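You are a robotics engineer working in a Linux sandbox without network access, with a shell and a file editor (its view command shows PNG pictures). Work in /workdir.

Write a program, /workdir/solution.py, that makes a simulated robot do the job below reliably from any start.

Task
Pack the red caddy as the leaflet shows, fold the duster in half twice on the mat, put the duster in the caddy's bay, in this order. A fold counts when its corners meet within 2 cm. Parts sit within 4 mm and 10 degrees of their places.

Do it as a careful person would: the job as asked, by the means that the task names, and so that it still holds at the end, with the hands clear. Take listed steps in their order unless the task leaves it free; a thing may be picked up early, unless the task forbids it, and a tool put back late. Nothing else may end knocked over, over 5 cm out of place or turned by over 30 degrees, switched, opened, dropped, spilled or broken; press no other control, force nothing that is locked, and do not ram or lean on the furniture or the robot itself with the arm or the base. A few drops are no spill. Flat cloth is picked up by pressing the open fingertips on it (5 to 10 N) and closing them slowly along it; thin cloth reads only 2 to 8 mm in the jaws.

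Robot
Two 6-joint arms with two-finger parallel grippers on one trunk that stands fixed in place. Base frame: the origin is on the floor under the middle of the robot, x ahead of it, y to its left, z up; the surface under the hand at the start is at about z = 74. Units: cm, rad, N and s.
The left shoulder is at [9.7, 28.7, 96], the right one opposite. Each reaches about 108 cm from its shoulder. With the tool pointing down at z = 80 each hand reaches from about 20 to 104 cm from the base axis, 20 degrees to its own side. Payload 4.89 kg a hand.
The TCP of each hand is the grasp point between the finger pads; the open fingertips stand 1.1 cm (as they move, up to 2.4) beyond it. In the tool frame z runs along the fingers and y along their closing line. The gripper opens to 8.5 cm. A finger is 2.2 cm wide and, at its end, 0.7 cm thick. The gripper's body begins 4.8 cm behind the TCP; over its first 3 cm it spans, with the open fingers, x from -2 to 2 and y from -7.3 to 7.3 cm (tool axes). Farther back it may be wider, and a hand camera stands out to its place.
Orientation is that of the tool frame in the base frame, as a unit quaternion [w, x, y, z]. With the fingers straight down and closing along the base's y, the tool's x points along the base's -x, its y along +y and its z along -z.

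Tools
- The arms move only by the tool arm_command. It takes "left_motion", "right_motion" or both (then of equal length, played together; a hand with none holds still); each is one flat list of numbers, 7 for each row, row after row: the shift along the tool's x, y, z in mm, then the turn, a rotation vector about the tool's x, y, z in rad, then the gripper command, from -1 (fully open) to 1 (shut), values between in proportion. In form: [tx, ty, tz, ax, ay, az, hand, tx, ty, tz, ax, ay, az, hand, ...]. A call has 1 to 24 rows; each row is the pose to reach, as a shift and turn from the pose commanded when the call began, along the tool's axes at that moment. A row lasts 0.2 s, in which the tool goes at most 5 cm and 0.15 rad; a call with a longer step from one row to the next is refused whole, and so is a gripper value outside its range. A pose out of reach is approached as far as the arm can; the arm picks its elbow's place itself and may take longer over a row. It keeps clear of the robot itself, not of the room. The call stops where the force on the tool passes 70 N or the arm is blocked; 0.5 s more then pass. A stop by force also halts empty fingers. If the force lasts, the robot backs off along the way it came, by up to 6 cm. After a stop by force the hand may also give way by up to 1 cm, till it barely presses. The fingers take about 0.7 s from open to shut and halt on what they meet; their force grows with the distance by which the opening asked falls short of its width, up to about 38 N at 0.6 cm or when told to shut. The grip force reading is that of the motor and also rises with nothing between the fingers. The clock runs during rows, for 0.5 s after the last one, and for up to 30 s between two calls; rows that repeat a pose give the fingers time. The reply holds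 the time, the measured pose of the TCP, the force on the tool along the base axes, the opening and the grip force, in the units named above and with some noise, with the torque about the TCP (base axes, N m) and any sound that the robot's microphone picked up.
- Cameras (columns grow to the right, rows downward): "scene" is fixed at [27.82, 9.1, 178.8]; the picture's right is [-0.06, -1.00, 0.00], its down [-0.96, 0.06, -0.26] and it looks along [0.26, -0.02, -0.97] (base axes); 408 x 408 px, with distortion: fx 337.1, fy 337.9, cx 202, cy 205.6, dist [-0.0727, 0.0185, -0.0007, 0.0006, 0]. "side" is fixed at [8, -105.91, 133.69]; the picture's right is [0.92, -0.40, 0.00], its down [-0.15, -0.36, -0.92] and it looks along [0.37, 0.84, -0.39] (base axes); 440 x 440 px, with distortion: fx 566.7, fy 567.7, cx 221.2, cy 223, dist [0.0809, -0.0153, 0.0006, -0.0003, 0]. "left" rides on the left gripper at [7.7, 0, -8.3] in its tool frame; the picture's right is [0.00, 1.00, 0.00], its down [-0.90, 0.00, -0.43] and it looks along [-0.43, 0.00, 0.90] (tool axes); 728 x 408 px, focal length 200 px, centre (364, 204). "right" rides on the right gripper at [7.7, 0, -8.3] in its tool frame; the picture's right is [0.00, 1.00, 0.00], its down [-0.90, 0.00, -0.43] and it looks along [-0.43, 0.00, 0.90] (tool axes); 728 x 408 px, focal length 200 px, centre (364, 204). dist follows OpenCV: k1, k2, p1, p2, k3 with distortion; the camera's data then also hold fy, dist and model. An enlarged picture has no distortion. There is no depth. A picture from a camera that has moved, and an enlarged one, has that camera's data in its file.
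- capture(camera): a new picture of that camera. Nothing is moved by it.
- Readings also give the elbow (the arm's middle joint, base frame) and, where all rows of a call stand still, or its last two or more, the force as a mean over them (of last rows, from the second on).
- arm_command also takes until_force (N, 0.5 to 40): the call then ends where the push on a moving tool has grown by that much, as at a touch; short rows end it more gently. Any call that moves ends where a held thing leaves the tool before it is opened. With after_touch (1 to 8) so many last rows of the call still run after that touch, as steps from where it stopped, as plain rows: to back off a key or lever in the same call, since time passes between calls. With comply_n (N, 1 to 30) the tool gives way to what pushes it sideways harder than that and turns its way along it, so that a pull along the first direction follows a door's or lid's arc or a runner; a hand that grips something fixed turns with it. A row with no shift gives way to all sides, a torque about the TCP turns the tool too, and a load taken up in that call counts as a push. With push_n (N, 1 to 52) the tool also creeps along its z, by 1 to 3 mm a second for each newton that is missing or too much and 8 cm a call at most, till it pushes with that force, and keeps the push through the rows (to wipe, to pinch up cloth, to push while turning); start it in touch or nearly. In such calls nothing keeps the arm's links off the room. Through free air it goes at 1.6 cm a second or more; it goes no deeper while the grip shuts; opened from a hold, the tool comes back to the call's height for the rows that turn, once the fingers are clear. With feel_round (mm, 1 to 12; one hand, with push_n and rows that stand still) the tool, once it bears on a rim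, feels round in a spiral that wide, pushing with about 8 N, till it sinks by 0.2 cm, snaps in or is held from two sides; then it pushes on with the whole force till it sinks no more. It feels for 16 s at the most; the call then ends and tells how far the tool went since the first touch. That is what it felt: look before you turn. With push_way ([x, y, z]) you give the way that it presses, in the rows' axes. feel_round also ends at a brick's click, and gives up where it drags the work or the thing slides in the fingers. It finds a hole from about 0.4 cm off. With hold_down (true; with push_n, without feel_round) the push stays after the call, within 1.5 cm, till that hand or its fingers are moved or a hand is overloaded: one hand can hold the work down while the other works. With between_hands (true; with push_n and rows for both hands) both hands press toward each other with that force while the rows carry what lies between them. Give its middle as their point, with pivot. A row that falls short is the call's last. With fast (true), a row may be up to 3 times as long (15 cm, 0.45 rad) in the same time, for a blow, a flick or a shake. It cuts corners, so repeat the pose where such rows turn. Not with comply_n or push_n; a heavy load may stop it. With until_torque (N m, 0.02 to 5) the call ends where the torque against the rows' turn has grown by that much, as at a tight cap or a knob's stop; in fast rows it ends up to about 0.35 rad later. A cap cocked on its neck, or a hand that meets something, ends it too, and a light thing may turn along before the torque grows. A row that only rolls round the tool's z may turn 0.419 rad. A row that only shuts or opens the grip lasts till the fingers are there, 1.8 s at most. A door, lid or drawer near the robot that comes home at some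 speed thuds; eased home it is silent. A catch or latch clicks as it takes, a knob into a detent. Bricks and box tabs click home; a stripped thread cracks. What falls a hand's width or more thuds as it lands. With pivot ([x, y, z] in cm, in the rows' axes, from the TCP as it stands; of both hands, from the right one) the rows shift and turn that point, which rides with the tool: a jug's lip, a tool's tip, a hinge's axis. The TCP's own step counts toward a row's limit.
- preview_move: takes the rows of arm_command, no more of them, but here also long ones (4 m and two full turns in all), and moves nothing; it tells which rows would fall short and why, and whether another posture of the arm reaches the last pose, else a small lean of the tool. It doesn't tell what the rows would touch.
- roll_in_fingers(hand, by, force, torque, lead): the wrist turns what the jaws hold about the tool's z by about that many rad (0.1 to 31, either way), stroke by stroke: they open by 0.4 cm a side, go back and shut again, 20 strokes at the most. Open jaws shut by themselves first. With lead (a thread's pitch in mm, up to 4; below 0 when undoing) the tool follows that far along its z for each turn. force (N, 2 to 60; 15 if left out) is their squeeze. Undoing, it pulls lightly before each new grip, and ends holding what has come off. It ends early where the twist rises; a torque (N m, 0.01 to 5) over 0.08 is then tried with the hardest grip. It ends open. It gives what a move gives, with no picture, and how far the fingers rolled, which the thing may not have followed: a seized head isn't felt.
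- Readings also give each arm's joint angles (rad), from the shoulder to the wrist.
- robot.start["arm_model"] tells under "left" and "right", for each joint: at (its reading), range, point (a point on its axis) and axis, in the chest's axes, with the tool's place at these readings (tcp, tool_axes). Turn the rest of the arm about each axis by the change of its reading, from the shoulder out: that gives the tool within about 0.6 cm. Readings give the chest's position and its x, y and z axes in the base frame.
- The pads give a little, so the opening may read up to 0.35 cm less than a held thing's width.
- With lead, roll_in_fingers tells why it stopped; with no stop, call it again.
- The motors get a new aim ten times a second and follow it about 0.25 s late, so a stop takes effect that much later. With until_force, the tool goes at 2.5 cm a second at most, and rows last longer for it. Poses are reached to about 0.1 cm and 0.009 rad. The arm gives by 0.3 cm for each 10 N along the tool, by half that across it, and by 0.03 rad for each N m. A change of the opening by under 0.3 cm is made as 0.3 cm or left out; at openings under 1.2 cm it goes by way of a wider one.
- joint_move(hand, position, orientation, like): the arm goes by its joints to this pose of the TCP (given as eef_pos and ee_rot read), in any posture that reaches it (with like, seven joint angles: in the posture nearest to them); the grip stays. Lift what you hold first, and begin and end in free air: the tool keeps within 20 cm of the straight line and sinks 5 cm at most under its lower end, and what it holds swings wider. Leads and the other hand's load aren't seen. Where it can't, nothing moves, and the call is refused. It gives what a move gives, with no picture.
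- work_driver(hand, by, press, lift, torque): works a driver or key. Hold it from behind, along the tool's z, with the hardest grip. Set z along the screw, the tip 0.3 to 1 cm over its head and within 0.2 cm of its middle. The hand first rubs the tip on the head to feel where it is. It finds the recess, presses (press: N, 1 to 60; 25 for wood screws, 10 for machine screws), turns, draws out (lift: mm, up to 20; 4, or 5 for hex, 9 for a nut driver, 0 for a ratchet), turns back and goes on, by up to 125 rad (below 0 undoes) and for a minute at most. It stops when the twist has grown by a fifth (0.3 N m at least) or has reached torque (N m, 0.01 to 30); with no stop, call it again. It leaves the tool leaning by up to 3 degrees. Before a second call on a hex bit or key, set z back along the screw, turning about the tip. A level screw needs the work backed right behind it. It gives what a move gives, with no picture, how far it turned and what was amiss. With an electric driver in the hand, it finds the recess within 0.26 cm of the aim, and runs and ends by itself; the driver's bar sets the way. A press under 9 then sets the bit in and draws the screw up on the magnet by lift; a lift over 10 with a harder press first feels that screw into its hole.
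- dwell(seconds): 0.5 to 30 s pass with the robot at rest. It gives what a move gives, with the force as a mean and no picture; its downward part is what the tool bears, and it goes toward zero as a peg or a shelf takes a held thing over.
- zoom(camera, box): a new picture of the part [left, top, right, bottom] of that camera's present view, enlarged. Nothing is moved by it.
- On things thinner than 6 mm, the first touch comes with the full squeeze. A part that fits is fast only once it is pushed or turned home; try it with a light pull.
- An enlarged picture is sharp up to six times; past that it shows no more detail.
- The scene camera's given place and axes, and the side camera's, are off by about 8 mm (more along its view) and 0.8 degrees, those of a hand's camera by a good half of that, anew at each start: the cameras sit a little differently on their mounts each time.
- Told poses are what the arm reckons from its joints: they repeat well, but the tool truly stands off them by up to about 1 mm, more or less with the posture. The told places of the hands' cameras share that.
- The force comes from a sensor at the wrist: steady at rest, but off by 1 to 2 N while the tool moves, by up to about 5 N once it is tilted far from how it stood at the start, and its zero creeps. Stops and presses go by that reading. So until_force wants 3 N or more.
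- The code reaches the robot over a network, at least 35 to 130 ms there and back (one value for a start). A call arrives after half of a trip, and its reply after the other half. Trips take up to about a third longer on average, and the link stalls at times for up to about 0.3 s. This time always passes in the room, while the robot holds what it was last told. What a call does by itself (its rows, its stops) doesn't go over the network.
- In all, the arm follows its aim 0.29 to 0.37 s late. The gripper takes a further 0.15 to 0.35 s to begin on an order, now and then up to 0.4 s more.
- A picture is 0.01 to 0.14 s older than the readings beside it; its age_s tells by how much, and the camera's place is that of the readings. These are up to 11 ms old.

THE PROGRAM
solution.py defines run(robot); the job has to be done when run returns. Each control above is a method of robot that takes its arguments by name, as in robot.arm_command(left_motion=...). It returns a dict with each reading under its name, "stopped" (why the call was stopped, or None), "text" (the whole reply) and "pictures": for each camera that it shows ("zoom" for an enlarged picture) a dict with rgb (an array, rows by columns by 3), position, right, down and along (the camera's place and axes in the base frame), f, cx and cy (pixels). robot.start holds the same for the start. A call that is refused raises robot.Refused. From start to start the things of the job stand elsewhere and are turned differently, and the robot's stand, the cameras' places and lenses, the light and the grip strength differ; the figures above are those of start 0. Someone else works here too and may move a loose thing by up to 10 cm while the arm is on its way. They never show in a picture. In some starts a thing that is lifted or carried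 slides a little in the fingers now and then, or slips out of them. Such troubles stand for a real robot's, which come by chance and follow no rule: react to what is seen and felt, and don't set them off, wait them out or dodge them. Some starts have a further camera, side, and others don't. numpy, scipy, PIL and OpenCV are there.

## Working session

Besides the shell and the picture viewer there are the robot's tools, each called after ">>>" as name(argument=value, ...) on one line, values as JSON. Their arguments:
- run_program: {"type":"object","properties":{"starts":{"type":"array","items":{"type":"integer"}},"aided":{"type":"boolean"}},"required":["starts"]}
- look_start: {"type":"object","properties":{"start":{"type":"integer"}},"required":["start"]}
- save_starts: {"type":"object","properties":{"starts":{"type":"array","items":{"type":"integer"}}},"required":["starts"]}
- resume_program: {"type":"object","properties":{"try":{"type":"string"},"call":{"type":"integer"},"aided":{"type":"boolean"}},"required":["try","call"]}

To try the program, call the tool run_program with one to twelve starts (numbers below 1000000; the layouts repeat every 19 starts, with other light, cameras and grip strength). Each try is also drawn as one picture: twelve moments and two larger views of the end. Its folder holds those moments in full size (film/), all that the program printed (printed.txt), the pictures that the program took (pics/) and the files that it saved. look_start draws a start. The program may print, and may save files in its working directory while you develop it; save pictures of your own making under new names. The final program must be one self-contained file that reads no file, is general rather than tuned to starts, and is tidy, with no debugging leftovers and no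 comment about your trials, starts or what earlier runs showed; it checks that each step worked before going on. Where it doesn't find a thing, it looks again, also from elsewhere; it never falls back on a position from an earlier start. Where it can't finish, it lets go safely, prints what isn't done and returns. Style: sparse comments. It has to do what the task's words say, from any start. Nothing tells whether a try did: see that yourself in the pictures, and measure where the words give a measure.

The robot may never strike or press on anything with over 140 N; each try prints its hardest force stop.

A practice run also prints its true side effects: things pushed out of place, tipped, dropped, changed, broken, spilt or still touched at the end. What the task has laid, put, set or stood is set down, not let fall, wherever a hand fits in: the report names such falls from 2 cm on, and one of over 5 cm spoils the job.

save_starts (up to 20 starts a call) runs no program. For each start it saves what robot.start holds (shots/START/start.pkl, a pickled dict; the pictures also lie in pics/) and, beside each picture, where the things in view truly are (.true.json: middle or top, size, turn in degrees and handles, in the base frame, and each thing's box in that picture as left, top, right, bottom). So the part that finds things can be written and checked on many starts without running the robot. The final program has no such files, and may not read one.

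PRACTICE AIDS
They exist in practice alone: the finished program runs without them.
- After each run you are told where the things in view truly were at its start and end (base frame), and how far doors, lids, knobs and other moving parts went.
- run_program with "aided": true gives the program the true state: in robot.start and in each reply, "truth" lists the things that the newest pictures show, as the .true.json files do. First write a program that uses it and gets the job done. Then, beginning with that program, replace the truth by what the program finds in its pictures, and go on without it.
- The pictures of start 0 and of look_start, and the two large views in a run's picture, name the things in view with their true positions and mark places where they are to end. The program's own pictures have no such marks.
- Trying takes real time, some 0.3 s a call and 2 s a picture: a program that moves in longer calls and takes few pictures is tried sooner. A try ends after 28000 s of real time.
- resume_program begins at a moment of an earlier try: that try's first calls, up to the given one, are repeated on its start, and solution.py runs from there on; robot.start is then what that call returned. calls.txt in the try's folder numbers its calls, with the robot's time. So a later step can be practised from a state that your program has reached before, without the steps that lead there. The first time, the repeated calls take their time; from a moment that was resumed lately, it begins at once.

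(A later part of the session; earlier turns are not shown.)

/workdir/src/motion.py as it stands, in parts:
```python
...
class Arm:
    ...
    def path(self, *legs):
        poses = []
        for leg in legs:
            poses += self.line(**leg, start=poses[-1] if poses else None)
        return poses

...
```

>>> run_program(starts=[0,1,2,3,6,7,8,10], aided=true)

```text
start 0: the program ran to its end; ended at 288 s after 96 calls; force stops 0; side effects: none; picture: runs/014_start0/film.png
truly, at the start (base frame, cm): breakdown caddy middle [56.3, -24.0, 75.3], turned -90.0 degrees; chain lube can middle [66.0, -3.5, 79.4], turned -90.0 degrees; brake fluid bottle middle [66.0, 18.5, 78.4], turned -90.0 degrees; bulb carton middle [66.0, 7.5, 77.3], turned -90.0 degrees; patch tin middle [55.5, 7.5, 75.7], turned -90.0 degrees; fuse carton middle [45.5, -3.5, 75.6], turned -90.0 degrees; tape roll middle [55.5, 18.5, 75.4], turned -90.0 degrees; spark plug carton middle [55.5, -3.5, 75.6], turned -90.0 degrees; box spanner middle [45.5, 12.5, 75.5], turned -90.0 degrees; duster middle [71.2, 39.6, 75.9], its own corners [[62.3, 42.9, 74.5], [66.5, 39.5, 74.1], [67.9, 34.3, 75.4], [75.4, 49.8, 74.1]], 27% lying open; mat top [55.5, 7.5, 74.5], turned -90.0 degrees; caddy's bay top [47.7, -23.9, 74.3], turned -90.0 degrees; rubber mat middle [55.5, 7.5, 74.2], turned -90.0 degrees; leaflet middle [85.9, 1.3, 87.3], turned -90.0 degrees
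truly, at the end (base frame, cm): breakdown caddy middle [56.3, -24.0, 75.3], turned -90.0 degrees; chain lube can middle [70.9, -17.9, 80.3], turned -90.0 degrees; brake fluid bottle middle [70.9, -24.0, 79.3], turned -90.0 degrees; bulb carton middle [70.9, -30.2, 78.2], turned -90.0 degrees; patch tin middle [64.8, -17.9, 76.6], turned -90.0 degrees; fuse carton middle [64.8, -24.2, 76.5], turned -90.0 degrees; tape roll middle [64.9, -30.2, 76.3], turned -90.0 degrees; spark plug carton middle [59.3, -19.5, 77.5], turned -90.0 degrees; box spanner middle [59.2, -28.9, 76.4], turned -90.0 degrees; duster middle [53.7, 7.6, 74.9], its own corners [[42.0, -4.8, 76.3], [65.6, -4.1, 76.1], [65.5, 21.9, 74.6], [40.8, 20.1, 74.9]], 90% lying open; mat top [55.5, 7.5, 74.5], turned -90.0 degrees; caddy's bay top [47.7, -23.9, 74.3], turned -90.0 degrees; rubber mat middle [55.5, 7.5, 74.2], turned -90.0 degrees
[274, '02', 247, '23', 561, '03', 692]

start 1: the program ran to its end; ended at 195 s after 63 calls; force stops 0; side effects: none; picture: runs/014_start1/film.png
truly, at the start (base frame, cm): breakdown caddy middle [55.0, -39.9, 75.3], turned -90.0 degrees; chain lube can middle [64.7, -18.7, 79.4], turned -90.0 degrees; brake fluid bottle middle [64.5, 3.3, 78.4], turned -90.0 degrees; bulb carton middle [64.6, -7.7, 77.3], turned -90.0 degrees; patch tin middle [54.1, -7.8, 75.7], turned -90.0 degrees; fuse carton middle [44.2, -18.9, 75.6], turned -90.0 degrees; tape roll middle [54.0, 3.2, 75.4], turned -90.0 degrees; spark plug carton middle [54.2, -18.8, 75.6], turned -90.0 degrees; box spanner middle [44.0, -2.9, 75.5], turned -90.0 degrees; duster middle [71.8, 25.6, 75.9], its own corners [[65.6, 32.8, 75.6], [69.7, 25.7, 74.1], [67.7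, 20.9, 74.8], [77.0, 33.2, 74.1]], 25% lying open; mat top [54.1, -7.8, 74.5], turned -90.0 degrees; caddy's bay top [46.4, -39.9, 74.3], turned -90.0 degrees; rubber mat middle [54.1, -7.8, 74.2], turned -90.0 degrees; leaflet middle [85.7, -12.3, 87.3], turned -91.0 degrees
truly, at the end (base frame, cm): breakdown caddy middle [55.0, -39.9, 75.3], turned -90.0 degrees; chain lube can middle [69.5, -33.7, 80.3], turned -89.0 degrees; brake fluid bottle middle [69.5, -39.7, 79.8], turned -90.0 degrees; bulb carton middle [69.6, -46.1, 78.2], turned -90.0 degrees; patch tin middle [63.6, -33.8, 76.6], turned -89.0 degrees; fuse carton middle [63.6, -40.0, 76.5], turned -90.0 degrees; tape roll middle [54.0, 3.2, 75.4], turned -90.0 degrees; spark plug carton middle [58.1, -35.3, 77.0], turned -90.0 degrees; box spanner middle [58.1, -44.8, 76.4], turned -89.0 degrees; duster middle [56.1, -9.1, 74.8], its own corners [[68.4, 5.0, 75.6], [41.9, 3.2, 75.4], [43.8, -24.0, 74.6], [69.0, -20.9, 74.6]], 95% lying open; mat top [54.1, -7.8, 74.5], turned -90.0 degrees; caddy's bay top [46.4, -39.9, 74.3], turned -90.0 degrees; rubber mat middle [54.1, -7.8, 74.2], turned -90.0 degrees
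[290, '03', 300, '03', 741]

start 2: the program ran to its end; ended at 228 s after 69 calls; force stops 0; side effects: none; picture: runs/014_start2/film.png
truly, at the start (base frame, cm): breakdown caddy middle [49.9, -32.5, 75.3], turned -91.0 degrees; chain lube can middle [61.0, -13.5, 79.4], turned -90.0 degrees; brake fluid bottle middle [61.0, 8.5, 78.4], turned -90.0 degrees; bulb carton middle [61.0, -2.5, 77.3], turned -90.0 degrees; patch tin middle [50.5, -2.5, 75.7], turned -90.0 degrees; fuse carton middle [40.5, -13.5, 75.6], turned -90.0 degrees; tape roll middle [50.5, 8.5, 75.4], turned -90.0 degrees; spark plug carton middle [50.5, -13.5, 75.6], turned -90.0 degrees; box spanner middle [40.5, 2.5, 75.5], turned -90.0 degrees; duster middle [63.1, 28.6, 75.9], its own corners [[56.5, 35.2, 75.5], [61.1, 28.3, 74.1], [57.8, 23.9, 74.4], [68.7, 35.8, 74.1]], 25% lying open; mat top [50.5, -2.5, 74.5], turned -90.0 degrees; caddy's bay top [41.3, -32.4, 74.3], turned -91.0 degrees; leaflet middle [81.0, -8.5, 87.3], turned -92.0 degrees; rubber mat middle [50.5, -2.5, 74.2], turned -90.0 degrees
truly, at the end (base frame, cm): breakdown caddy middle [49.9, -32.5, 75.3], turned -91.0 degrees; chain lube can middle [64.6, -26.6, 80.3], turned -91.0 degrees; brake fluid bottle middle [64.5, -32.8, 79.3], turned -91.0 degrees; bulb carton middle [64.3, -39.0, 78.2], turned -91.0 degrees; patch tin middle [58.5, -26.6, 76.6], turned -91.0 degrees; fuse carton middle [58.5, -32.9, 76.5], turned -91.0 degrees; tape roll middle [58.4, -38.9, 76.3], turned -90.0 degrees; spark plug carton middle [52.9, -28.0, 76.5], turned -91.0 degrees; box spanner middle [52.9, -37.5, 76.9], turned -91.0 degrees; duster middle [52.1, -3.3, 74.7], its own corners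 [[64.2, 10.5, 75.2], [65.0, -15.7, 74.6], [38.6, -17.2, 74.6], [38.8, 10.2, 74.6]], 95% lying open; mat top [50.5, -2.5, 74.5], turned -90.0 degrees; caddy's bay top [41.3, -32.4, 74.3], turned -91.0 degrees; rubber mat middle [50.5, -2.5, 74.2], turned -90.0 degrees
[288, '02', 260, '01', 729]

start 3: the program ran to its end; ended at 317 s after 102 calls; force stops 0; side effects: none; picture: runs/014_start3/film.png
truly, at the start (base frame, cm): breakdown caddy middle [70.0, -34.3, 75.3], turned -86.0 degrees; chain lube can middle [81.0, -13.5, 79.4], turned -90.0 degrees; brake fluid bottle middle [81.0, 8.5, 78.4], turned -90.0 degrees; bulb carton middle [81.0, -2.5, 77.3], turned -90.0 degrees; patch tin middle [70.5, -2.5, 75.7], turned -90.0 degrees; fuse carton middle [60.5, -13.5, 75.6], turned -90.0 degrees; tape roll middle [70.5, 8.5, 75.4], turned -90.0 degrees; spark plug carton middle [70.5, -13.5, 75.6], turned -90.0 degrees; box spanner middle [60.5, 2.5, 75.5], turned -90.0 degrees; duster middle [78.6, 28.3, 75.8], its own corners [[70.7, 33.3, 76.7], [76.2, 28.5, 74.2], [73.7, 23.4, 74.6], [85.8, 36.0, 74.1]], 27% lying open; mat top [70.5, -2.5, 74.5], turned -90.0 degrees; caddy's bay top [61.4, -34.9, 74.3], turned -86.0 degrees; rubber mat middle [70.5, -2.5, 74.2], turned -90.0 degrees
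truly, at the end (base frame, cm): breakdown caddy middle [70.0, -34.3, 75.3], turned -86.0 degrees; chain lube can middle [84.0, -27.1, 80.3], turned -86.0 degrees; brake fluid bottle middle [84.5, -33.1, 79.3], turned -86.0 degrees; bulb carton middle [85.0, -39.4, 78.2], turned -86.0 degrees; patch tin middle [78.0, -27.5, 76.6], turned -86.0 degrees; fuse carton middle [78.5, -33.9, 76.5], turned -86.0 degrees; tape roll middle [79.1, -39.9, 76.3], turned -86.0 degrees; spark plug carton middle [72.6, -29.4, 77.0], turned -86.0 degrees; box spanner middle [73.3, -39.0, 76.9], turned -86.0 degrees; duster middle [64.8, -12.5, 75.6], its own corners [[51.1, -11.3, 75.7], [73.0, -6.7, 74.6], [62.9, -1.9, 75.8], [71.3, -10.4, 75.7]], 31% lying open; mat top [70.5, -2.5, 74.5], turned -90.0 degrees; caddy's bay top [61.4, -34.9, 74.3], turned -86.0 degrees; rubber mat middle [70.5, -2.5, 74.2], turned -90.0 degrees
[294, '02', 290, '12', 370, '02', 278, 's', 232]

start 6: the program ran to its end; ended at 323 s after 109 calls; force stops 0; side effects: none; picture: runs/014_start6/film.png
truly, at the start (base frame, cm): breakdown caddy middle [70.2, -39.2, 75.3], turned -92.0 degrees; chain lube can middle [81.0, -18.5, 79.4], turned -90.0 degrees; brake fluid bottle middle [81.0, 3.5, 78.4], turned -90.0 degrees; bulb carton middle [81.0, -7.5, 77.3], turned -90.0 degrees; patch tin middle [70.5, -7.5, 75.7], turned -90.0 degrees; fuse carton middle [60.5, -18.5, 75.6], turned -90.0 degrees; tape roll middle [70.5, 3.5, 75.4], turned -90.0 degrees; spark plug carton middle [70.5, -18.5, 75.6], turned -90.0 degrees; box spanner middle [60.5, -2.5, 75.5], turned -90.0 degrees; duster middle [86.0, 26.5, 75.9], its own corners [[78.4, 31.8, 75.6], [84.0, 25.6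, 74.1], [84.3, 19.1, 78.2], [90.0, 36.2, 73.9]], 26% lying open; mat top [70.5, -7.5, 74.5], turned -90.0 degrees; caddy's bay top [61.7, -38.9, 74.3], turned -92.0 degrees; rubber mat middle [70.5, -7.5, 74.2], turned -90.0 degrees
truly, at the end (base frame, cm): breakdown caddy middle [70.2, -39.2, 75.3], turned -92.0 degrees; chain lube can middle [85.0, -33.5, 80.3], turned -92.0 degrees; brake fluid bottle middle [85.0, -39.8, 79.3], turned -92.0 degrees; bulb carton middle [84.6, -45.9, 78.2], turned -92.0 degrees; patch tin middle [78.9, -33.4, 76.6], turned -92.0 degrees; fuse carton middle [78.8, -39.8, 76.5], turned -92.0 degrees; tape roll middle [78.5, -45.7, 76.3], turned -92.0 degrees; spark plug carton middle [73.3, -34.8, 76.5], turned -92.0 degrees; box spanner middle [73.0, -44.2, 76.9], turned -92.0 degrees; duster middle [66.1, -7.2, 75.5], its own corners [[55.3, 4.9, 77.3], [78.1, -6.6, 74.6], [57.1, -20.5, 74.6], [76.3, -6.1, 76.6]], 37% lying open; mat top [70.5, -7.5, 74.5], turned -90.0 degrees; caddy's bay top [61.7, -38.9, 74.3], turned -92.0 degrees; rubber mat middle [70.5, -7.5, 74.2], turned -90.0 degrees
[248, '23', 374, '02', 264, '02', 277, '02', 280]

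start 7: the program ran to its end; ended at 149 s after 47 calls; force stops 0; side effects: none; picture: runs/014_start7/film.png
truly, at the start (base frame, cm): breakdown caddy middle [61.5, -28.5, 75.3], turned -90.0 degrees; chain lube can middle [71.0, -8.5, 79.4], turned -90.0 degrees; brake fluid bottle middle [71.0, 13.5, 78.4], turned -90.0 degrees; bulb carton middle [71.0, 2.5, 77.3], turned -90.0 degrees; patch tin middle [60.5, 2.5, 75.7], turned -90.0 degrees; fuse carton middle [50.5, -8.5, 75.6], turned -90.0 degrees; tape roll middle [60.5, 13.5, 75.4], turned -90.0 degrees; spark plug carton middle [60.5, -8.5, 75.6], turned -90.0 degrees; box spanner middle [50.5, 7.5, 75.5], turned -90.0 degrees; duster middle [77.4, 34.6, 76.0], its own corners [[70.3, 40.4, 75.8], [75.2, 34.4, 74.3], [72.9, 29.0, 74.1], [83.1, 41.6, 74.1]], 24% lying open; mat top [60.5, 2.5, 74.5], turned -90.0 degrees; caddy's bay top [52.9, -28.5, 74.3], turned -90.0 degrees; rubber mat middle [60.5, 2.5, 74.2], turned -90.0 degrees
truly, at the end (base frame, cm): breakdown caddy middle [61.5, -28.5, 75.3], turned -90.0 degrees; chain lube can middle [76.0, -22.3, 80.3], turned -90.0 degrees; brake fluid bottle middle [76.1, -28.5, 79.3], turned -90.0 degrees; bulb carton middle [76.2, -34.7, 78.2], turned -90.0 degrees; patch tin middle [70.0, -22.3, 76.6], turned -90.0 degrees; fuse carton middle [70.1, -28.7, 76.5], turned -90.0 degrees; tape roll middle [70.2, -34.7, 76.3], turned -90.0 degrees; spark plug carton middle [64.5, -23.8, 76.5], turned -90.0 degrees; box spanner middle [64.5, -33.4, 76.9], turned -90.0 degrees; duster middle [64.6, 3.7, 74.9], its own corners [[50.4, 17.0, 74.8], [75.0, 17.0, 74.6], [76.6, -9.3, 74.6], [52.1, -10.5, 74.6]], 92% lying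 open; mat top [60.5, 2.5, 74.5], turned -90.0 degrees; caddy's bay top [52.9, -28.5, 74.3], turned -90.0 degrees; rubber mat middle [60.5, 2.5, 74.2], turned -90.0 degrees
[283, '12', 713]

start 8: the program ran to its end; ended at 282 s after 89 calls; force stops 0; side effects: none; picture: runs/014_start8/film.png
truly, at the start (base frame, cm): breakdown caddy middle [59.8, -34.3, 75.3], turned -90.0 degrees; chain lube can middle [71.0, -13.5, 79.4], turned -90.0 degrees; brake fluid bottle middle [71.0, 8.5, 78.4], turned -90.0 degrees; bulb carton middle [71.0, -2.5, 77.3], turned -90.0 degrees; patch tin middle [60.5, -2.5, 75.7], turned -90.0 degrees; fuse carton middle [50.5, -13.5, 75.6], turned -90.0 degrees; tape roll middle [60.5, 8.5, 75.4], turned -90.0 degrees; spark plug carton middle [60.5, -13.5, 75.6], turned -90.0 degrees; box spanner middle [50.5, 2.5, 75.5], turned -90.0 degrees; duster middle [70.9, 31.8, 76.0], its own corners [[62.8, 33.5, 76.2], [68.0, 30.8, 74.1], [69.2, 24.9, 74.7], [73.6, 41.0, 73.9]], 24% lying open; mat top [60.5, -2.5, 74.5], turned -90.0 degrees; caddy's bay top [51.2, -34.3, 74.3], turned -90.0 degrees; rubber mat middle [60.5, -2.5, 74.2], turned -90.0 degrees; leaflet middle [90.9, -7.8, 87.3], turned -89.0 degrees
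truly, at the end (base frame, cm): breakdown caddy middle [59.8, -34.3, 75.3], turned -90.0 degrees; chain lube can middle [74.3, -28.1, 80.3], turned -90.0 degrees; brake fluid bottle middle [75.0, -34.4, 77.8], turned -90.0 degrees; bulb carton middle [74.3, -40.6, 78.2], turned -90.0 degrees; patch tin middle [68.3, -28.3, 76.6], turned -90.0 degrees; fuse carton middle [68.3, -34.6, 76.5], turned -90.0 degrees; tape roll middle [68.4, -40.5, 76.3], turned -89.0 degrees; spark plug carton middle [62.8, -29.7, 76.5], turned -90.0 degrees; box spanner middle [62.8, -39.2, 76.9], turned -90.0 degrees; duster middle [56.9, -3.0, 74.8], its own corners [[42.7, -14.0, 76.9], [67.5, -16.2, 75.6], [72.2, 9.4, 74.9], [46.3, 10.1, 75.7]], 93% lying open; mat top [60.5, -2.5, 74.5], turned -90.0 degrees; caddy's bay top [51.2, -34.3, 74.3], turned -90.0 degrees; rubber mat middle [60.5, -2.5, 74.2], turned -90.0 degrees
[248, '02', 318, '12', 347, '03', 715]

start 10: the program ran to its end; ended at 240 s after 79 calls; force stops 0; side effects: none; picture: runs/014_start10/film.png
truly, at the start (base frame, cm): breakdown caddy middle [65.7, -28.6, 75.3], turned -88.0 degrees; chain lube can middle [76.0, -8.5, 79.4], turned -90.0 degrees; brake fluid bottle middle [76.0, 13.5, 78.4], turned -90.0 degrees; bulb carton middle [76.0, 2.5, 77.3], turned -90.0 degrees; patch tin middle [65.5, 2.5, 75.7], turned -90.0 degrees; fuse carton middle [55.5, -8.5, 75.6], turned -90.0 degrees; tape roll middle [65.5, 13.5, 75.4], turned -90.0 degrees; spark plug carton middle [65.5, -8.5, 75.6], turned -90.0 degrees; box spanner middle [55.5, 7.5, 75.5], turned -90.0 degrees; duster middle [80.2, 34.2, 76.0], its own corners [[75.9, 44.9, 74.1], [78.5, 35.0, 74.1], [76.0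, 28.8, 74.3], [84.8, 44.1, 74.1]], 29% lying open; mat top [65.5, 2.5, 74.5], turned -90.0 degrees; caddy's bay top [57.1, -28.9, 74.3], turned -88.0 degrees; rubber mat middle [65.5, 2.5, 74.2], turned -90.0 degrees; leaflet middle [95.5, -3.0, 87.3], turned -90.0 degrees
truly, at the end (base frame, cm): breakdown caddy middle [65.7, -28.6, 75.3], turned -88.0 degrees; chain lube can middle [80.0, -21.9, 80.3], turned -88.0 degrees; brake fluid bottle middle [80.2, -28.2, 79.3], turned -88.0 degrees; bulb carton middle [80.4, -34.4, 78.2], turned -88.0 degrees; patch tin middle [74.0, -22.2, 76.6], turned -88.0 degrees; fuse carton middle [74.2, -28.5, 76.5], turned -88.0 degrees; tape roll middle [74.4, -34.5, 76.3], turned -88.0 degrees; spark plug carton middle [68.5, -23.9, 76.5], turned -88.0 degrees; box spanner middle [68.8, -33.4, 76.9], turned -89.0 degrees; duster middle [69.2, -0.2, 75.0], its own corners [[78.8, 14.8, 74.6], [79.4, -9.3, 74.6], [56.9, -14.4, 75.8], [56.3, 12.7, 74.7]], 88% lying open; mat top [65.5, 2.5, 74.5], turned -90.0 degrees; caddy's bay top [57.1, -28.9, 74.3], turned -88.0 degrees; rubber mat middle [65.5, 2.5, 74.2], turned -90.0 degrees
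[281, '02', 270, '01', 675]
```

```bash
cd /workdir; cat > w/sheet.py <<'EOF'
import sys,glob,cv2,numpy as np,os
run=sys.argv[1]; scale=float(sys.argv[2]); first=int(sys.argv[3]) if len(sys.argv)>3 else 0; n=int(sys.argv[4]) if len(sys.argv)>4 else 8
dirs=sorted(glob.glob(f'/workdir/runs/{run}_start*'),key=lambda d:int(d.split('start')[1]))
rows=[]
for d in dirs:
    ims=[]
    for f in sorted(glob.glob(d+'/pics/*zoom.png')):
        i=cv2.imread(f)
        if i.shape[0]!=i.shape[1]: continue
        i=cv2.resize(i,(int(408*scale),)*2,interpolation=cv2.INTER_AREA); cv2.putText(i,d.split('start')[1]+':'+os.path.basename(f)[:3],(3,14),0,0.5,(255,0,255),1); ims.append(i)
    ims=ims[first:first+n] if first>=0 else ims[first:]
    if ims: rows.append(np.hstack(ims))
W=max(r.shape[1] for r in rows)
cv2.imwrite('/workdir/w/a.png',np.vstack([np.pad(r,((0,0),(0,W-r.shape[1]),(0,0))) for r in rows]))
EOF
python w/sheet.py 014 0.58
```

```text
(no output)
```

View /workdir/w/a.png

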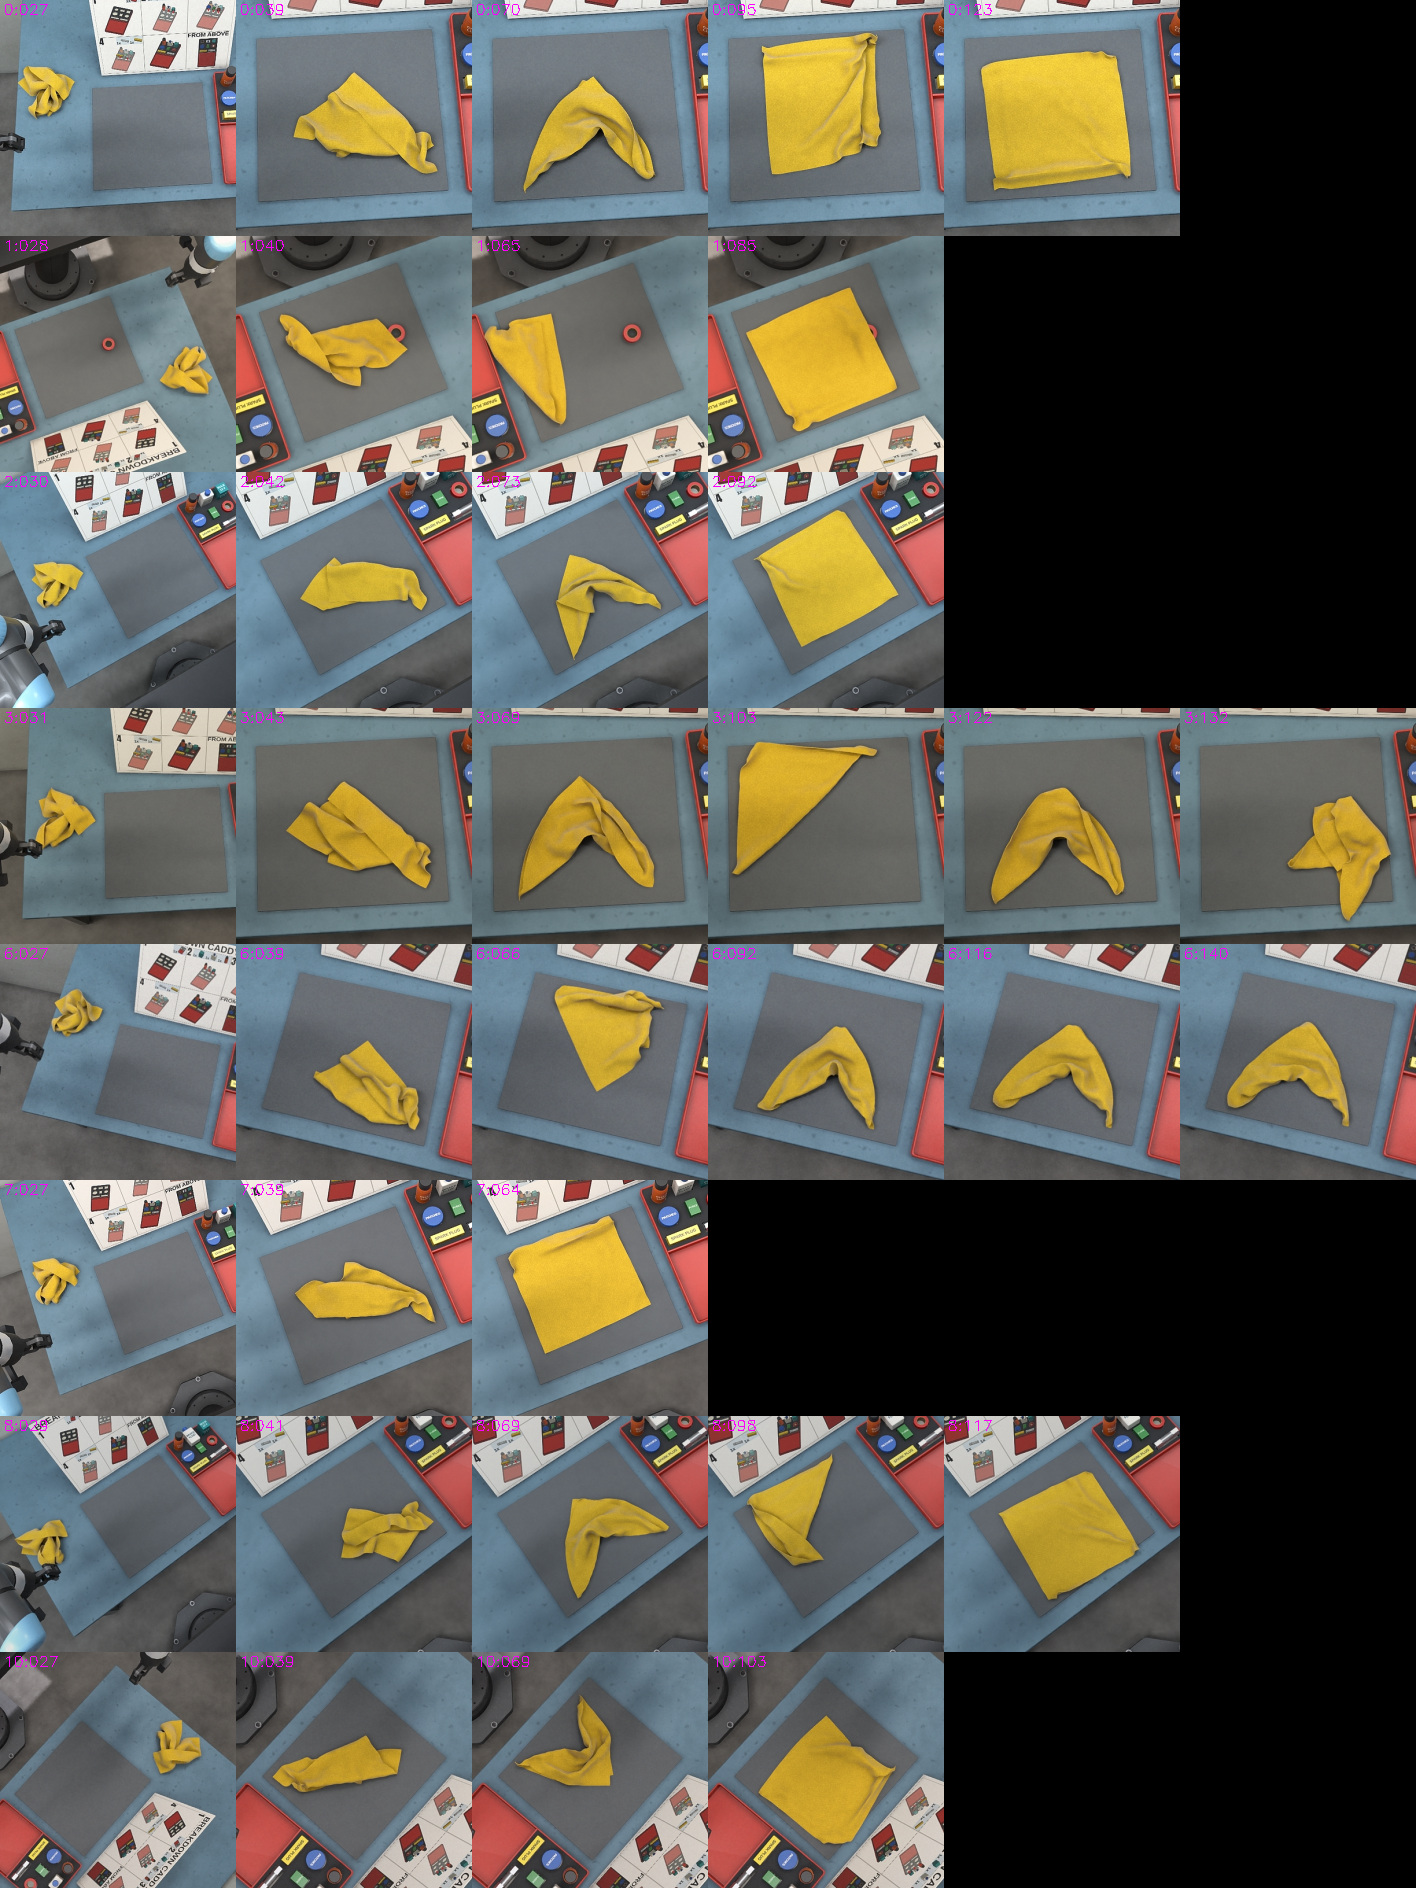

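```bash
cd /workdir && for s in 0 1 3 6 8; do echo == $s; cat runs/014_start$s/log.txt | sed 's/np.float64//g; s/, /,/g' | grep -v "^begin\|exposed\|^   hang" | cut -c1-190; done
```

```text
== 0
   pinch left way 0.0 5.5 zt 0.52 F 4 w 0.3 [(2,[4.0,-2.0,-1.7])] t 90.0
round 0 area 274 t 104.8 [[51.0,18.5,74.8],[55.1,6.5,75.8],[42.8,-8.7,74.6],[59.2,10.2,76.2]] 0.37
  pair 0 2
   pinch left way 0.0 3.0 zt 0.25 F 6 w 0.0 [(0,[-0.2,-1.0,1.6])] t 116.0
   pinch left way 1.6 3.4 zt 0.20 F 15 w 0.22 [(0,[0.6,-0.0,-1.1])] t 129.0
   pinch right way 0.0 3.0 zt 0.28 F 6 w 0.0 [(2,[0.6,-1.2,2.1])] t 136.5
   pinch right way 1.6 3.4 zt 0.82 F 0 w 0.37 [(2,[0.1,-0.0,-0.9])] t 153.0
   taut 36.1 [[0.0,-1.9,-0.3],[0.4,2.1,-0.9]] [0.22,0.37] t 160.5 [[71.9,26.0,104.1],[73.2,7.6,88.6],[72.5,-10.6,103.8],[76.2,6.5,88.0]] 0.16
   shaken t 165.1 [[72.1,19.9,106.1],[75.4,7.2,85.0],[72.5,-4.7,105.8],[81.0,5.9,86.5]] 0.17
round 1 area 247 t 175.1 [[40.2,19.5,74.6],[60.5,7.4,74.6],[42.1,-4.9,75.8],[62.1,5.5,76.0]] 0.34
  pair 2 3
   pinch right way 0.0 3.0 zt 0.32 F 7 w 0.44 [(2,[1.2,-0.1,-0.8])] t 187.6
   pinch left way 0.0 3.0 zt 0.90 F 0 w 0.07 [(1,[0.6,-1.1,3.1]),(3,[-1.2,-0.0,-0.4])] t 197.1
   pinch left way 1.6 3.4 zt 0.42 F 7 w 0.15 [(1,[1.1,0.8,2.5]),(3,[-0.7,-0.5,0.9])] t 206.1
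   taut 22.4 [[-0.3,-2.3,-0.2],[0.0,2.8,-0.3]] [0.15,0.44] t 212.0 [[36.3,19.0,79.7],[39.6,-4.7,80.6],[37.4,-3.9,103.7],[39.4,18.8,101.9]] 0.13
   shaken t 216.2 [[40.9,18.0,81.1],[35.5,-5.3,83.3],[37.5,-3.7,105.7],[39.4,18.5,103.9]] 0.12
round 2 area 561 t 225.6 [[43.6,17.3,75.2],[48.7,-2.7,76.4],[69.8,-4.3,77.6],[69.7,18.6,75.1]] 0.72
  pair 0 3
   pinch right way 0.0 3.0 zt 0.17 F 6 w 0.11 [(0,[-0.1,0.1,-0.2])] t 234.7
   pinch right way 1.6 3.4 zt 0.15 F 6 w 0.3 [(0,[0.3,0.0,-1.0])] t 247.3
   pinch left way 0.0 3.0 zt 0.25 F 6 w 0.11 [(3,[1.2,-0.0,-0.6])] t 255.2
   pinch left way 1.6 3.4 zt 0.24 F 7 w 0.18 [(3,[1.6,-1.1,0.6])] t 268.0
   taut 24.7 [[-0.1,-3.2,0.2],[0.5,4.2,-0.7]] [0.18,0.3] t 274.6 [[72.6,-5.0,103.7],[77.6,-3.1,80.8],[73.3,20.2,79.9],[70.8,20.0,102.1]] 0.13
   shaken t 278.9 [[72.4,-4.7,106.0],[78.1,-4.3,82.8],[73.2,19.8,81.8],[70.9,19.8,103.8]] 0.14
round 3 area 692 t 288.1 [[42.0,-4.8,76.3],[65.6,-4.1,76.1],[65.5,21.9,74.6],[40.8,20.1,74.9]] 0.9
== 1
   pinch left way 0.0 5.5 zt 0.50 F 7 w 0.37 [(2,[1.4,-1.5,-1.9])] t 87.9
round 0 area 290 t 103.5 [[58.4,4.5,75.1],[53.8,-6.4,74.6],[40.6,-21.0,76.5],[62.8,-9.2,76.6]] 0.37
  pair 0 3
   pinch left way 0.0 3.0 zt 0.18 F 6 w 0.14 [(0,[0.5,-0.0,-0.2])] t 112.2
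   pinch right way 0.0 3.0 zt 0.06 F 8 w 0.2 [(3,[0.3,-0.0,-0.5])] t 123.7
   taut 37.0 [[0.8,-0.9,-0.1],[1.0,-0.1,-1.2]] [0.0,0.2] t 140.3 [[38.1,-18.1,78.6],[47.4,-18.8,74.6],[33.1,-29.9,81.2],[37.1,-26.6,103.3]] 0.21
   shaken t 144.8 [[35.9,-9.7,81.2],[44.1,-23.6,75.3],[35.0,-14.6,84.0],[37.1,-20.1,105.3]] 0.16
round 1 area 300 t 155.2 [[42.8,-13.3,75.1],[44.2,-23.9,75.3],[43.8,-16.3,75.1],[68.4,-20.3,75.4]] 0.39
  pair 0 3
   pinch left way 0.0 3.0 zt 0.19 F 5 w 0.17 [(0,[-0.1,0.0,-0.3]),(2,[0.7,-1.4,-0.1])] t 164.3
   pinch right way 0.0 3.0 zt 0.13 F 10 w 0.2 [(3,[-0.1,-0.1,-0.0])] t 173.2
   taut 25.9 [[0.5,-3.7,-0.1],[0.0,3.3,-0.1]] [0.17,0.2] t 179.6 [[37.2,5.0,103.3],[32.5,1.6,77.8],[31.6,-9.2,82.4],[37.0,-20.8,102.8]] 0.17
   shaken t 184.0 [[37.2,4.6,105.2],[38.7,3.1,79.1],[31.7,-11.2,83.1],[37.1,-20.4,104.8]] 0.15
round 2 area 741 t 194.8 [[68.4,5.0,75.6],[41.9,3.2,75.4],[43.8,-24.0,74.6],[69.0,-20.9,74.6]] 0.95
== 3
   pinch left way 0.0 5.5 zt 0.47 F 6 w 0.4 [(2,[4.7,-0.9,-1.4])] t 104.2
round 0 area 294 t 119.8 [[69.3,9.8,74.6],[69.7,-4.9,74.6],[56.6,-16.2,75.0],[75.0,1.5,75.1]] 0.38
  pair 0 2
   pinch left way 0.0 3.0 zt 0.20 F 6 w 0.0 [(0,[-0.0,1.1,1.4])] t 132.2
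   pinch left way 1.6 3.4 zt 0.20 F 6 w 0.24 [(0,[0.7,0.0,-1.2])] t 145.4
   pinch right way 0.0 3.0 zt 0.30 F 7 w 0.2 [(2,[-0.3,-0.0,-0.6])] t 154.4
   taut 37.0 [[0.2,-0.2,-0.8],[-0.2,1.1,0.3]] [0.24,0.2] t 161.8 [[87.1,16.5,104.1],[87.2,-2.6,84.9],[87.3,-20.8,103.4],[91.2,-2.0,85.7]] 0.16
   shaken t 167.8 [[87.0,9.9,106.0],[90.4,-2.4,82.2],[87.2,-14.4,105.4],[93.0,-1.1,83.3]] 0.2
round 1 area 290 t 179.9 [[55.8,10.5,74.6],[79.8,-1.8,74.6],[57.0,-14.6,74.6],[78.8,-1.8,76.5]] 0.39
  pair 1 2
   pinch left way 0.0 3.0 zt 0.32 F 5 w 0.0 [(1,[-0.0,1.1,2.4]),(3,[-0.1,0.9,2.2])] t 188.6
   pinch left way 1.6 3.4 zt 0.26 F 5 w 0.0 [(1,[1.4,0.1,2.3]),(3,[1.4,0.7,2.3])] t 201.6
   pinch left way 0.0 5.5 zt 0.25 F 7 w 0.36 [(1,[-0.3,0.6,0.8]),(3,[-0.5,0.1,-0.1])] t 209.7
   pinch right way 0.0 3.0 zt 0.19 F 6 w 0.0 [(2,[-0.3,0.1,2.3])] t 217.6
   pinch right way 1.6 3.4 zt 0.18 F 7 w 0.24 [(2,[-1.2,-0.0,-1.0])] t 230.5
   taut 24.4 [[-1.0,-1.4,-0.9],[-0.9,2.0,-0.3]] [0.36,0.24] t 236.4 [[47.1,14.8,80.8],[54.0,10.0,101.9],[53.5,-13.4,103.9],[53.7,9.6,103.0]] 0.19
   shaken t 240.6 [[42.4,13.8,84.1],[54.1,9.6,104.0],[53.5,-13.0,105.9],[53.8,9.2,105.0]] 0.23
round 2 area 370 t 250.7 [[60.9,14.6,76.5],[84.7,10.5,74.6],[84.0,-14.1,75.8],[85.1,10.3,74.6]] 0.48
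  pair 0 2
   pinch left way 0.0 3.0 zt 0.28 F 4 w 0.16 [(0,[0.6,-0.0,-0.9])] t 258.4
   pinch right way 0.0 3.0 zt 0.31 F 5 w 0.2 [(2,[0.5,-0.0,-0.9])] t 271.4
   taut 37.0 [[0.1,-1.4,-1.1],[-0.3,0.8,0.3]] [0.16,0.2] t 276.7 [[86.7,16.0,103.8],[85.6,-2.2,85.4],[87.0,-20.7,103.7],[89.0,-3.4,86.4]] 0.18
   shaken t 282.8 [[86.6,9.5,105.7],[87.8,-2.0,83.2],[86.9,-14.2,105.7],[90.7,-3.3,83.3]] 0.21
round 3 area 278 t 293.0 [[55.5,10.0,76.3],[76.1,-2.1,74.6],[56.1,-13.9,76.2],[76.4,-2.7,74.6]] 0.37
  single [62.35159652  0.71945701]
   pinch left way 0.0 5.5 zt 0.26 F 5 w 0.28 [] t 301.0
round 4 area 232 t 316.4 [[51.1,-11.3,75.7],[73.0,-6.7,74.6],[62.9,-1.9,75.8],[71.3,-10.4,75.7]] 0.31
== 6
   pinch left way 0.0 5.5 zt 0.27 F 6 w 0.45 [] t 87.4
round 0 area 248 t 103.4 [[64.7,0.9,74.6],[65.7,-12.3,75.6],[56.5,-22.7,77.3],[74.1,-8.7,74.6]] 0.33
  pair 2 3
   pinch right way 0.0 3.0 zt 0.50 F 2 w 0.0 [(2,[0.0,-1.5,2.7])] t 110.8
   pinch right way 1.6 3.4 zt 0.15 F 7 w 0.24 [(2,[1.9,0.0,0.1])] t 119.5
   pinch left way 0.0 3.0 zt 0.17 F 6 w 0.16 [(3,[-0.2,0.1,0.1])] t 130.7
   taut 23.4 [[0.0,-1.6,0.4],[0.5,2.1,0.1]] [0.16,0.24] t 136.4 [[51.3,-8.0,81.8],[53.7,-7.3,96.4],[53.5,-21.0,102.6],[53.6,4.2,102.7]] 0.15
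   shaken t 140.5 [[45.1,-8.5,85.0],[54.2,-9.3,95.9],[53.3,-20.6,104.6],[53.7,3.8,104.8]] 0.22
round 1 area 374 t 150.7 [[62.4,-9.8,74.6],[74.5,-11.1,74.6],[84.4,-20.5,75.3],[83.9,4.1,74.6]] 0.48
  pair 0 2
   pinch left way 0.0 3.0 zt 0.18 F 5 w 0.13 [(0,[-0.3,0.1,0.1])] t 159.4
   pinch right way 0.0 3.0 zt 0.32 F 5 w 0.0 [(2,[0.4,-1.1,2.4])] t 167.9
   pinch right way 1.6 3.4 zt 0.01 F 8 w 0.24 [(2,[1.1,-0.0,-0.1])] t 182.2
   taut 37.0 [[-0.1,-1.8,-0.6],[0.4,2.4,-0.1]] [0.13,0.24] t 191.4 [[87.3,10.9,102.6],[88.8,-8.2,86.2],[86.6,-26.4,103.0],[89.1,-10.6,88.7]] 0.15
   shaken t 196.8 [[87.2,4.4,104.5],[82.8,-11.1,84.6],[86.5,-19.9,104.9],[88.1,-11.9,87.0]] 0.21
round 2 area 264 t 208.3 [[55.2,5.0,76.3],[76.5,-8.4,74.6],[56.4,-20.2,74.6],[76.8,-8.4,74.7]] 0.36
  pair 0 2
   pinch left way 0.0 3.0 zt 0.16 F 6 w 0.16 [(0,[-0.0,-0.0,-1.5])] t 218.7
   pinch right way 0.0 3.0 zt 1.12 F 0 w 0.0 [(2,[1.3,1.0,3.3])] t 227.3
   pinch right way 1.6 3.4 zt 0.01 F 8 w 0.29 [(2,[1.3,0.0,-0.3])] t 240.7
   taut 35.9 [[-0.1,-1.1,-0.2],[-0.2,1.6,-0.5]] [0.16,0.29] t 249.0 [[87.1,10.4,104.5],[88.6,-9.5,87.0],[86.4,-26.1,103.1],[89.3,-9.3,90.1]] 0.18
   shaken t 254.9 [[87.1,4.7,106.4],[87.1,-11.7,85.4],[86.4,-20.2,105.1],[95.0,-10.3,88.3]] 0.22
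round 3 area 277 t 266.5 [[56.1,5.0,77.5],[76.6,-9.5,74.6],[56.7,-20.3,74.6],[77.0,-7.4,75.6]] 0.37
  pair 0 2
   pinch left way 0.0 3.0 zt 0.22 F 4 w 0.16 [(0,[-1.3,0.0,-2.3])] t 276.7
   pinch right way 0.0 3.0 zt 1.20 F 1 w 0.0 [(2,[0.6,0.5,3.3])] t 284.6
   pinch right way 1.6 3.4 zt -0.02 F 8 w 0.67 [(2,[0.5,-0.3,-0.1])] t 298.0
   taut 35.7 [[0.2,-1.4,-0.8],[0.0,2.2,0.1]] [0.16,0.72] t 306.1 [[86.2,9.6,105.2],[88.3,-8.3,86.2],[87.1,-25.8,102.9],[89.4,-6.1,90.3]] 0.17
   shaken t 311.5 [[86.0,3.9,107.0],[85.0,-9.2,84.2],[87.0,-19.9,105.0],[86.8,-6.9,87.1]] 0.18
round 4 area 280 t 322.7 [[55.3,4.9,77.3],[78.1,-6.6,74.6],[57.1,-20.5,74.6],[76.3,-6.1,76.6]] 0.37
== 8
   pinch left way 0.0 5.5 zt 0.59 F 5 w 0.33 [] t 95.6
round 0 area 248 t 111.9 [[54.8,5.4,75.0],[53.1,-5.8,74.6],[48.4,-19.4,74.6],[56.4,1.1,74.7]] 0.33
  pair 0 2
   pinch left way 0.0 3.0 zt 0.14 F 7 w 0.0 [(0,[0.1,-1.4,1.3]),(3,[1.2,2.3,2.1])] t 128.5
   pinch left way 1.6 3.4 zt 0.15 F 7 w 0.27 [(0,[0.8,-0.0,-1.2]),(3,[-2.3,1.0,0.8])] t 141.4
   pinch right way 0.0 3.0 zt 0.18 F 5 w 0.15 [(2,[0.4,0.1,0.1])] t 157.5
   taut 37.0 [[0.4,-1.6,0.0],[0.3,1.5,-1.0]] [0.27,0.15] t 166.3 [[77.1,16.9,104.2],[78.8,-2.9,86.2],[78.0,-21.2,102.8],[80.9,-4.0,88.9]] 0.17
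   shaken t 171.2 [[77.1,10.3,106.1],[77.8,-2.7,83.2],[78.0,-14.8,104.8],[79.5,-3.8,85.0]] 0.21
round 1 area 318 t 183.3 [[46.1,10.8,76.0],[68.6,-2.6,74.6],[47.4,-18.4,74.6],[67.0,-4.1,75.8]] 0.43
  pair 1 2
   pinch left way 0.0 3.0 zt 0.26 F 6 w 0.12 [(1,[-0.0,1.1,2.4]),(3,[-1.2,-0.0,-0.9])] t 191.8
   pinch left way 1.6 3.4 zt 0.24 F 7 w 0.0 [(1,[1.2,0.0,2.3]),(3,[1.4,1.6,1.2])] t 205.2
   pinch left way 0.0 5.5 zt 0.20 F 7 w 0.33 [(1,[0.2,0.1,0.2]),(3,[-0.8,0.1,-1.6])] t 214.8
   pinch right way 0.0 3.0 zt 0.23 F 4 w 0.15 [(2,[-1.9,-0.1,-0.8])] t 222.4
   taut 23.8 [[-0.7,-3.0,0.1],[0.4,2.9,-1.1]] [0.33,0.15] t 228.6 [[30.0,9.4,86.0],[43.2,9.6,102.8],[45.7,-14.3,103.7],[44.0,9.1,104.5]] 0.22
   shaken t 232.9 [[31.8,7.7,87.0],[43.4,9.3,104.8],[45.4,-13.9,105.8],[44.2,8.8,106.6]] 0.22
round 2 area 347 t 242.4 [[52.7,3.5,74.6],[74.5,10.6,74.6],[75.4,-14.9,75.8],[77.2,10.3,76.0]] 0.47
  pair 0 3
   pinch right way 0.0 3.0 zt 0.14 F 6 w 0.15 [(0,[0.5,0.0,-0.0])] t 253.0
   pinch left way 0.0 3.0 zt 0.30 F 7 w 0.24 [(1,[1.9,-1.0,2.4]),(3,[0.0,-0.0,-0.3])] t 261.5
   taut 24.5 [[0.3,-2.5,0.0],[0.5,2.6,-0.5]] [0.24,0.15] t 267.7 [[77.2,-15.0,102.7],[76.0,-15.6,80.0],[77.8,11.3,78.6],[77.5,9.7,103.3]] 0.11
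   shaken t 272.4 [[77.2,-14.5,104.9],[78.1,-15.5,82.4],[77.9,11.2,80.5],[77.7,9.5,105.2]] 0.13
round 3 area 715 t 281.7 [[42.7,-14.0,76.9],[67.5,-16.2,75.6],[72.2,9.4,74.9],[46.3,10.1,75.7]] 0.93
```

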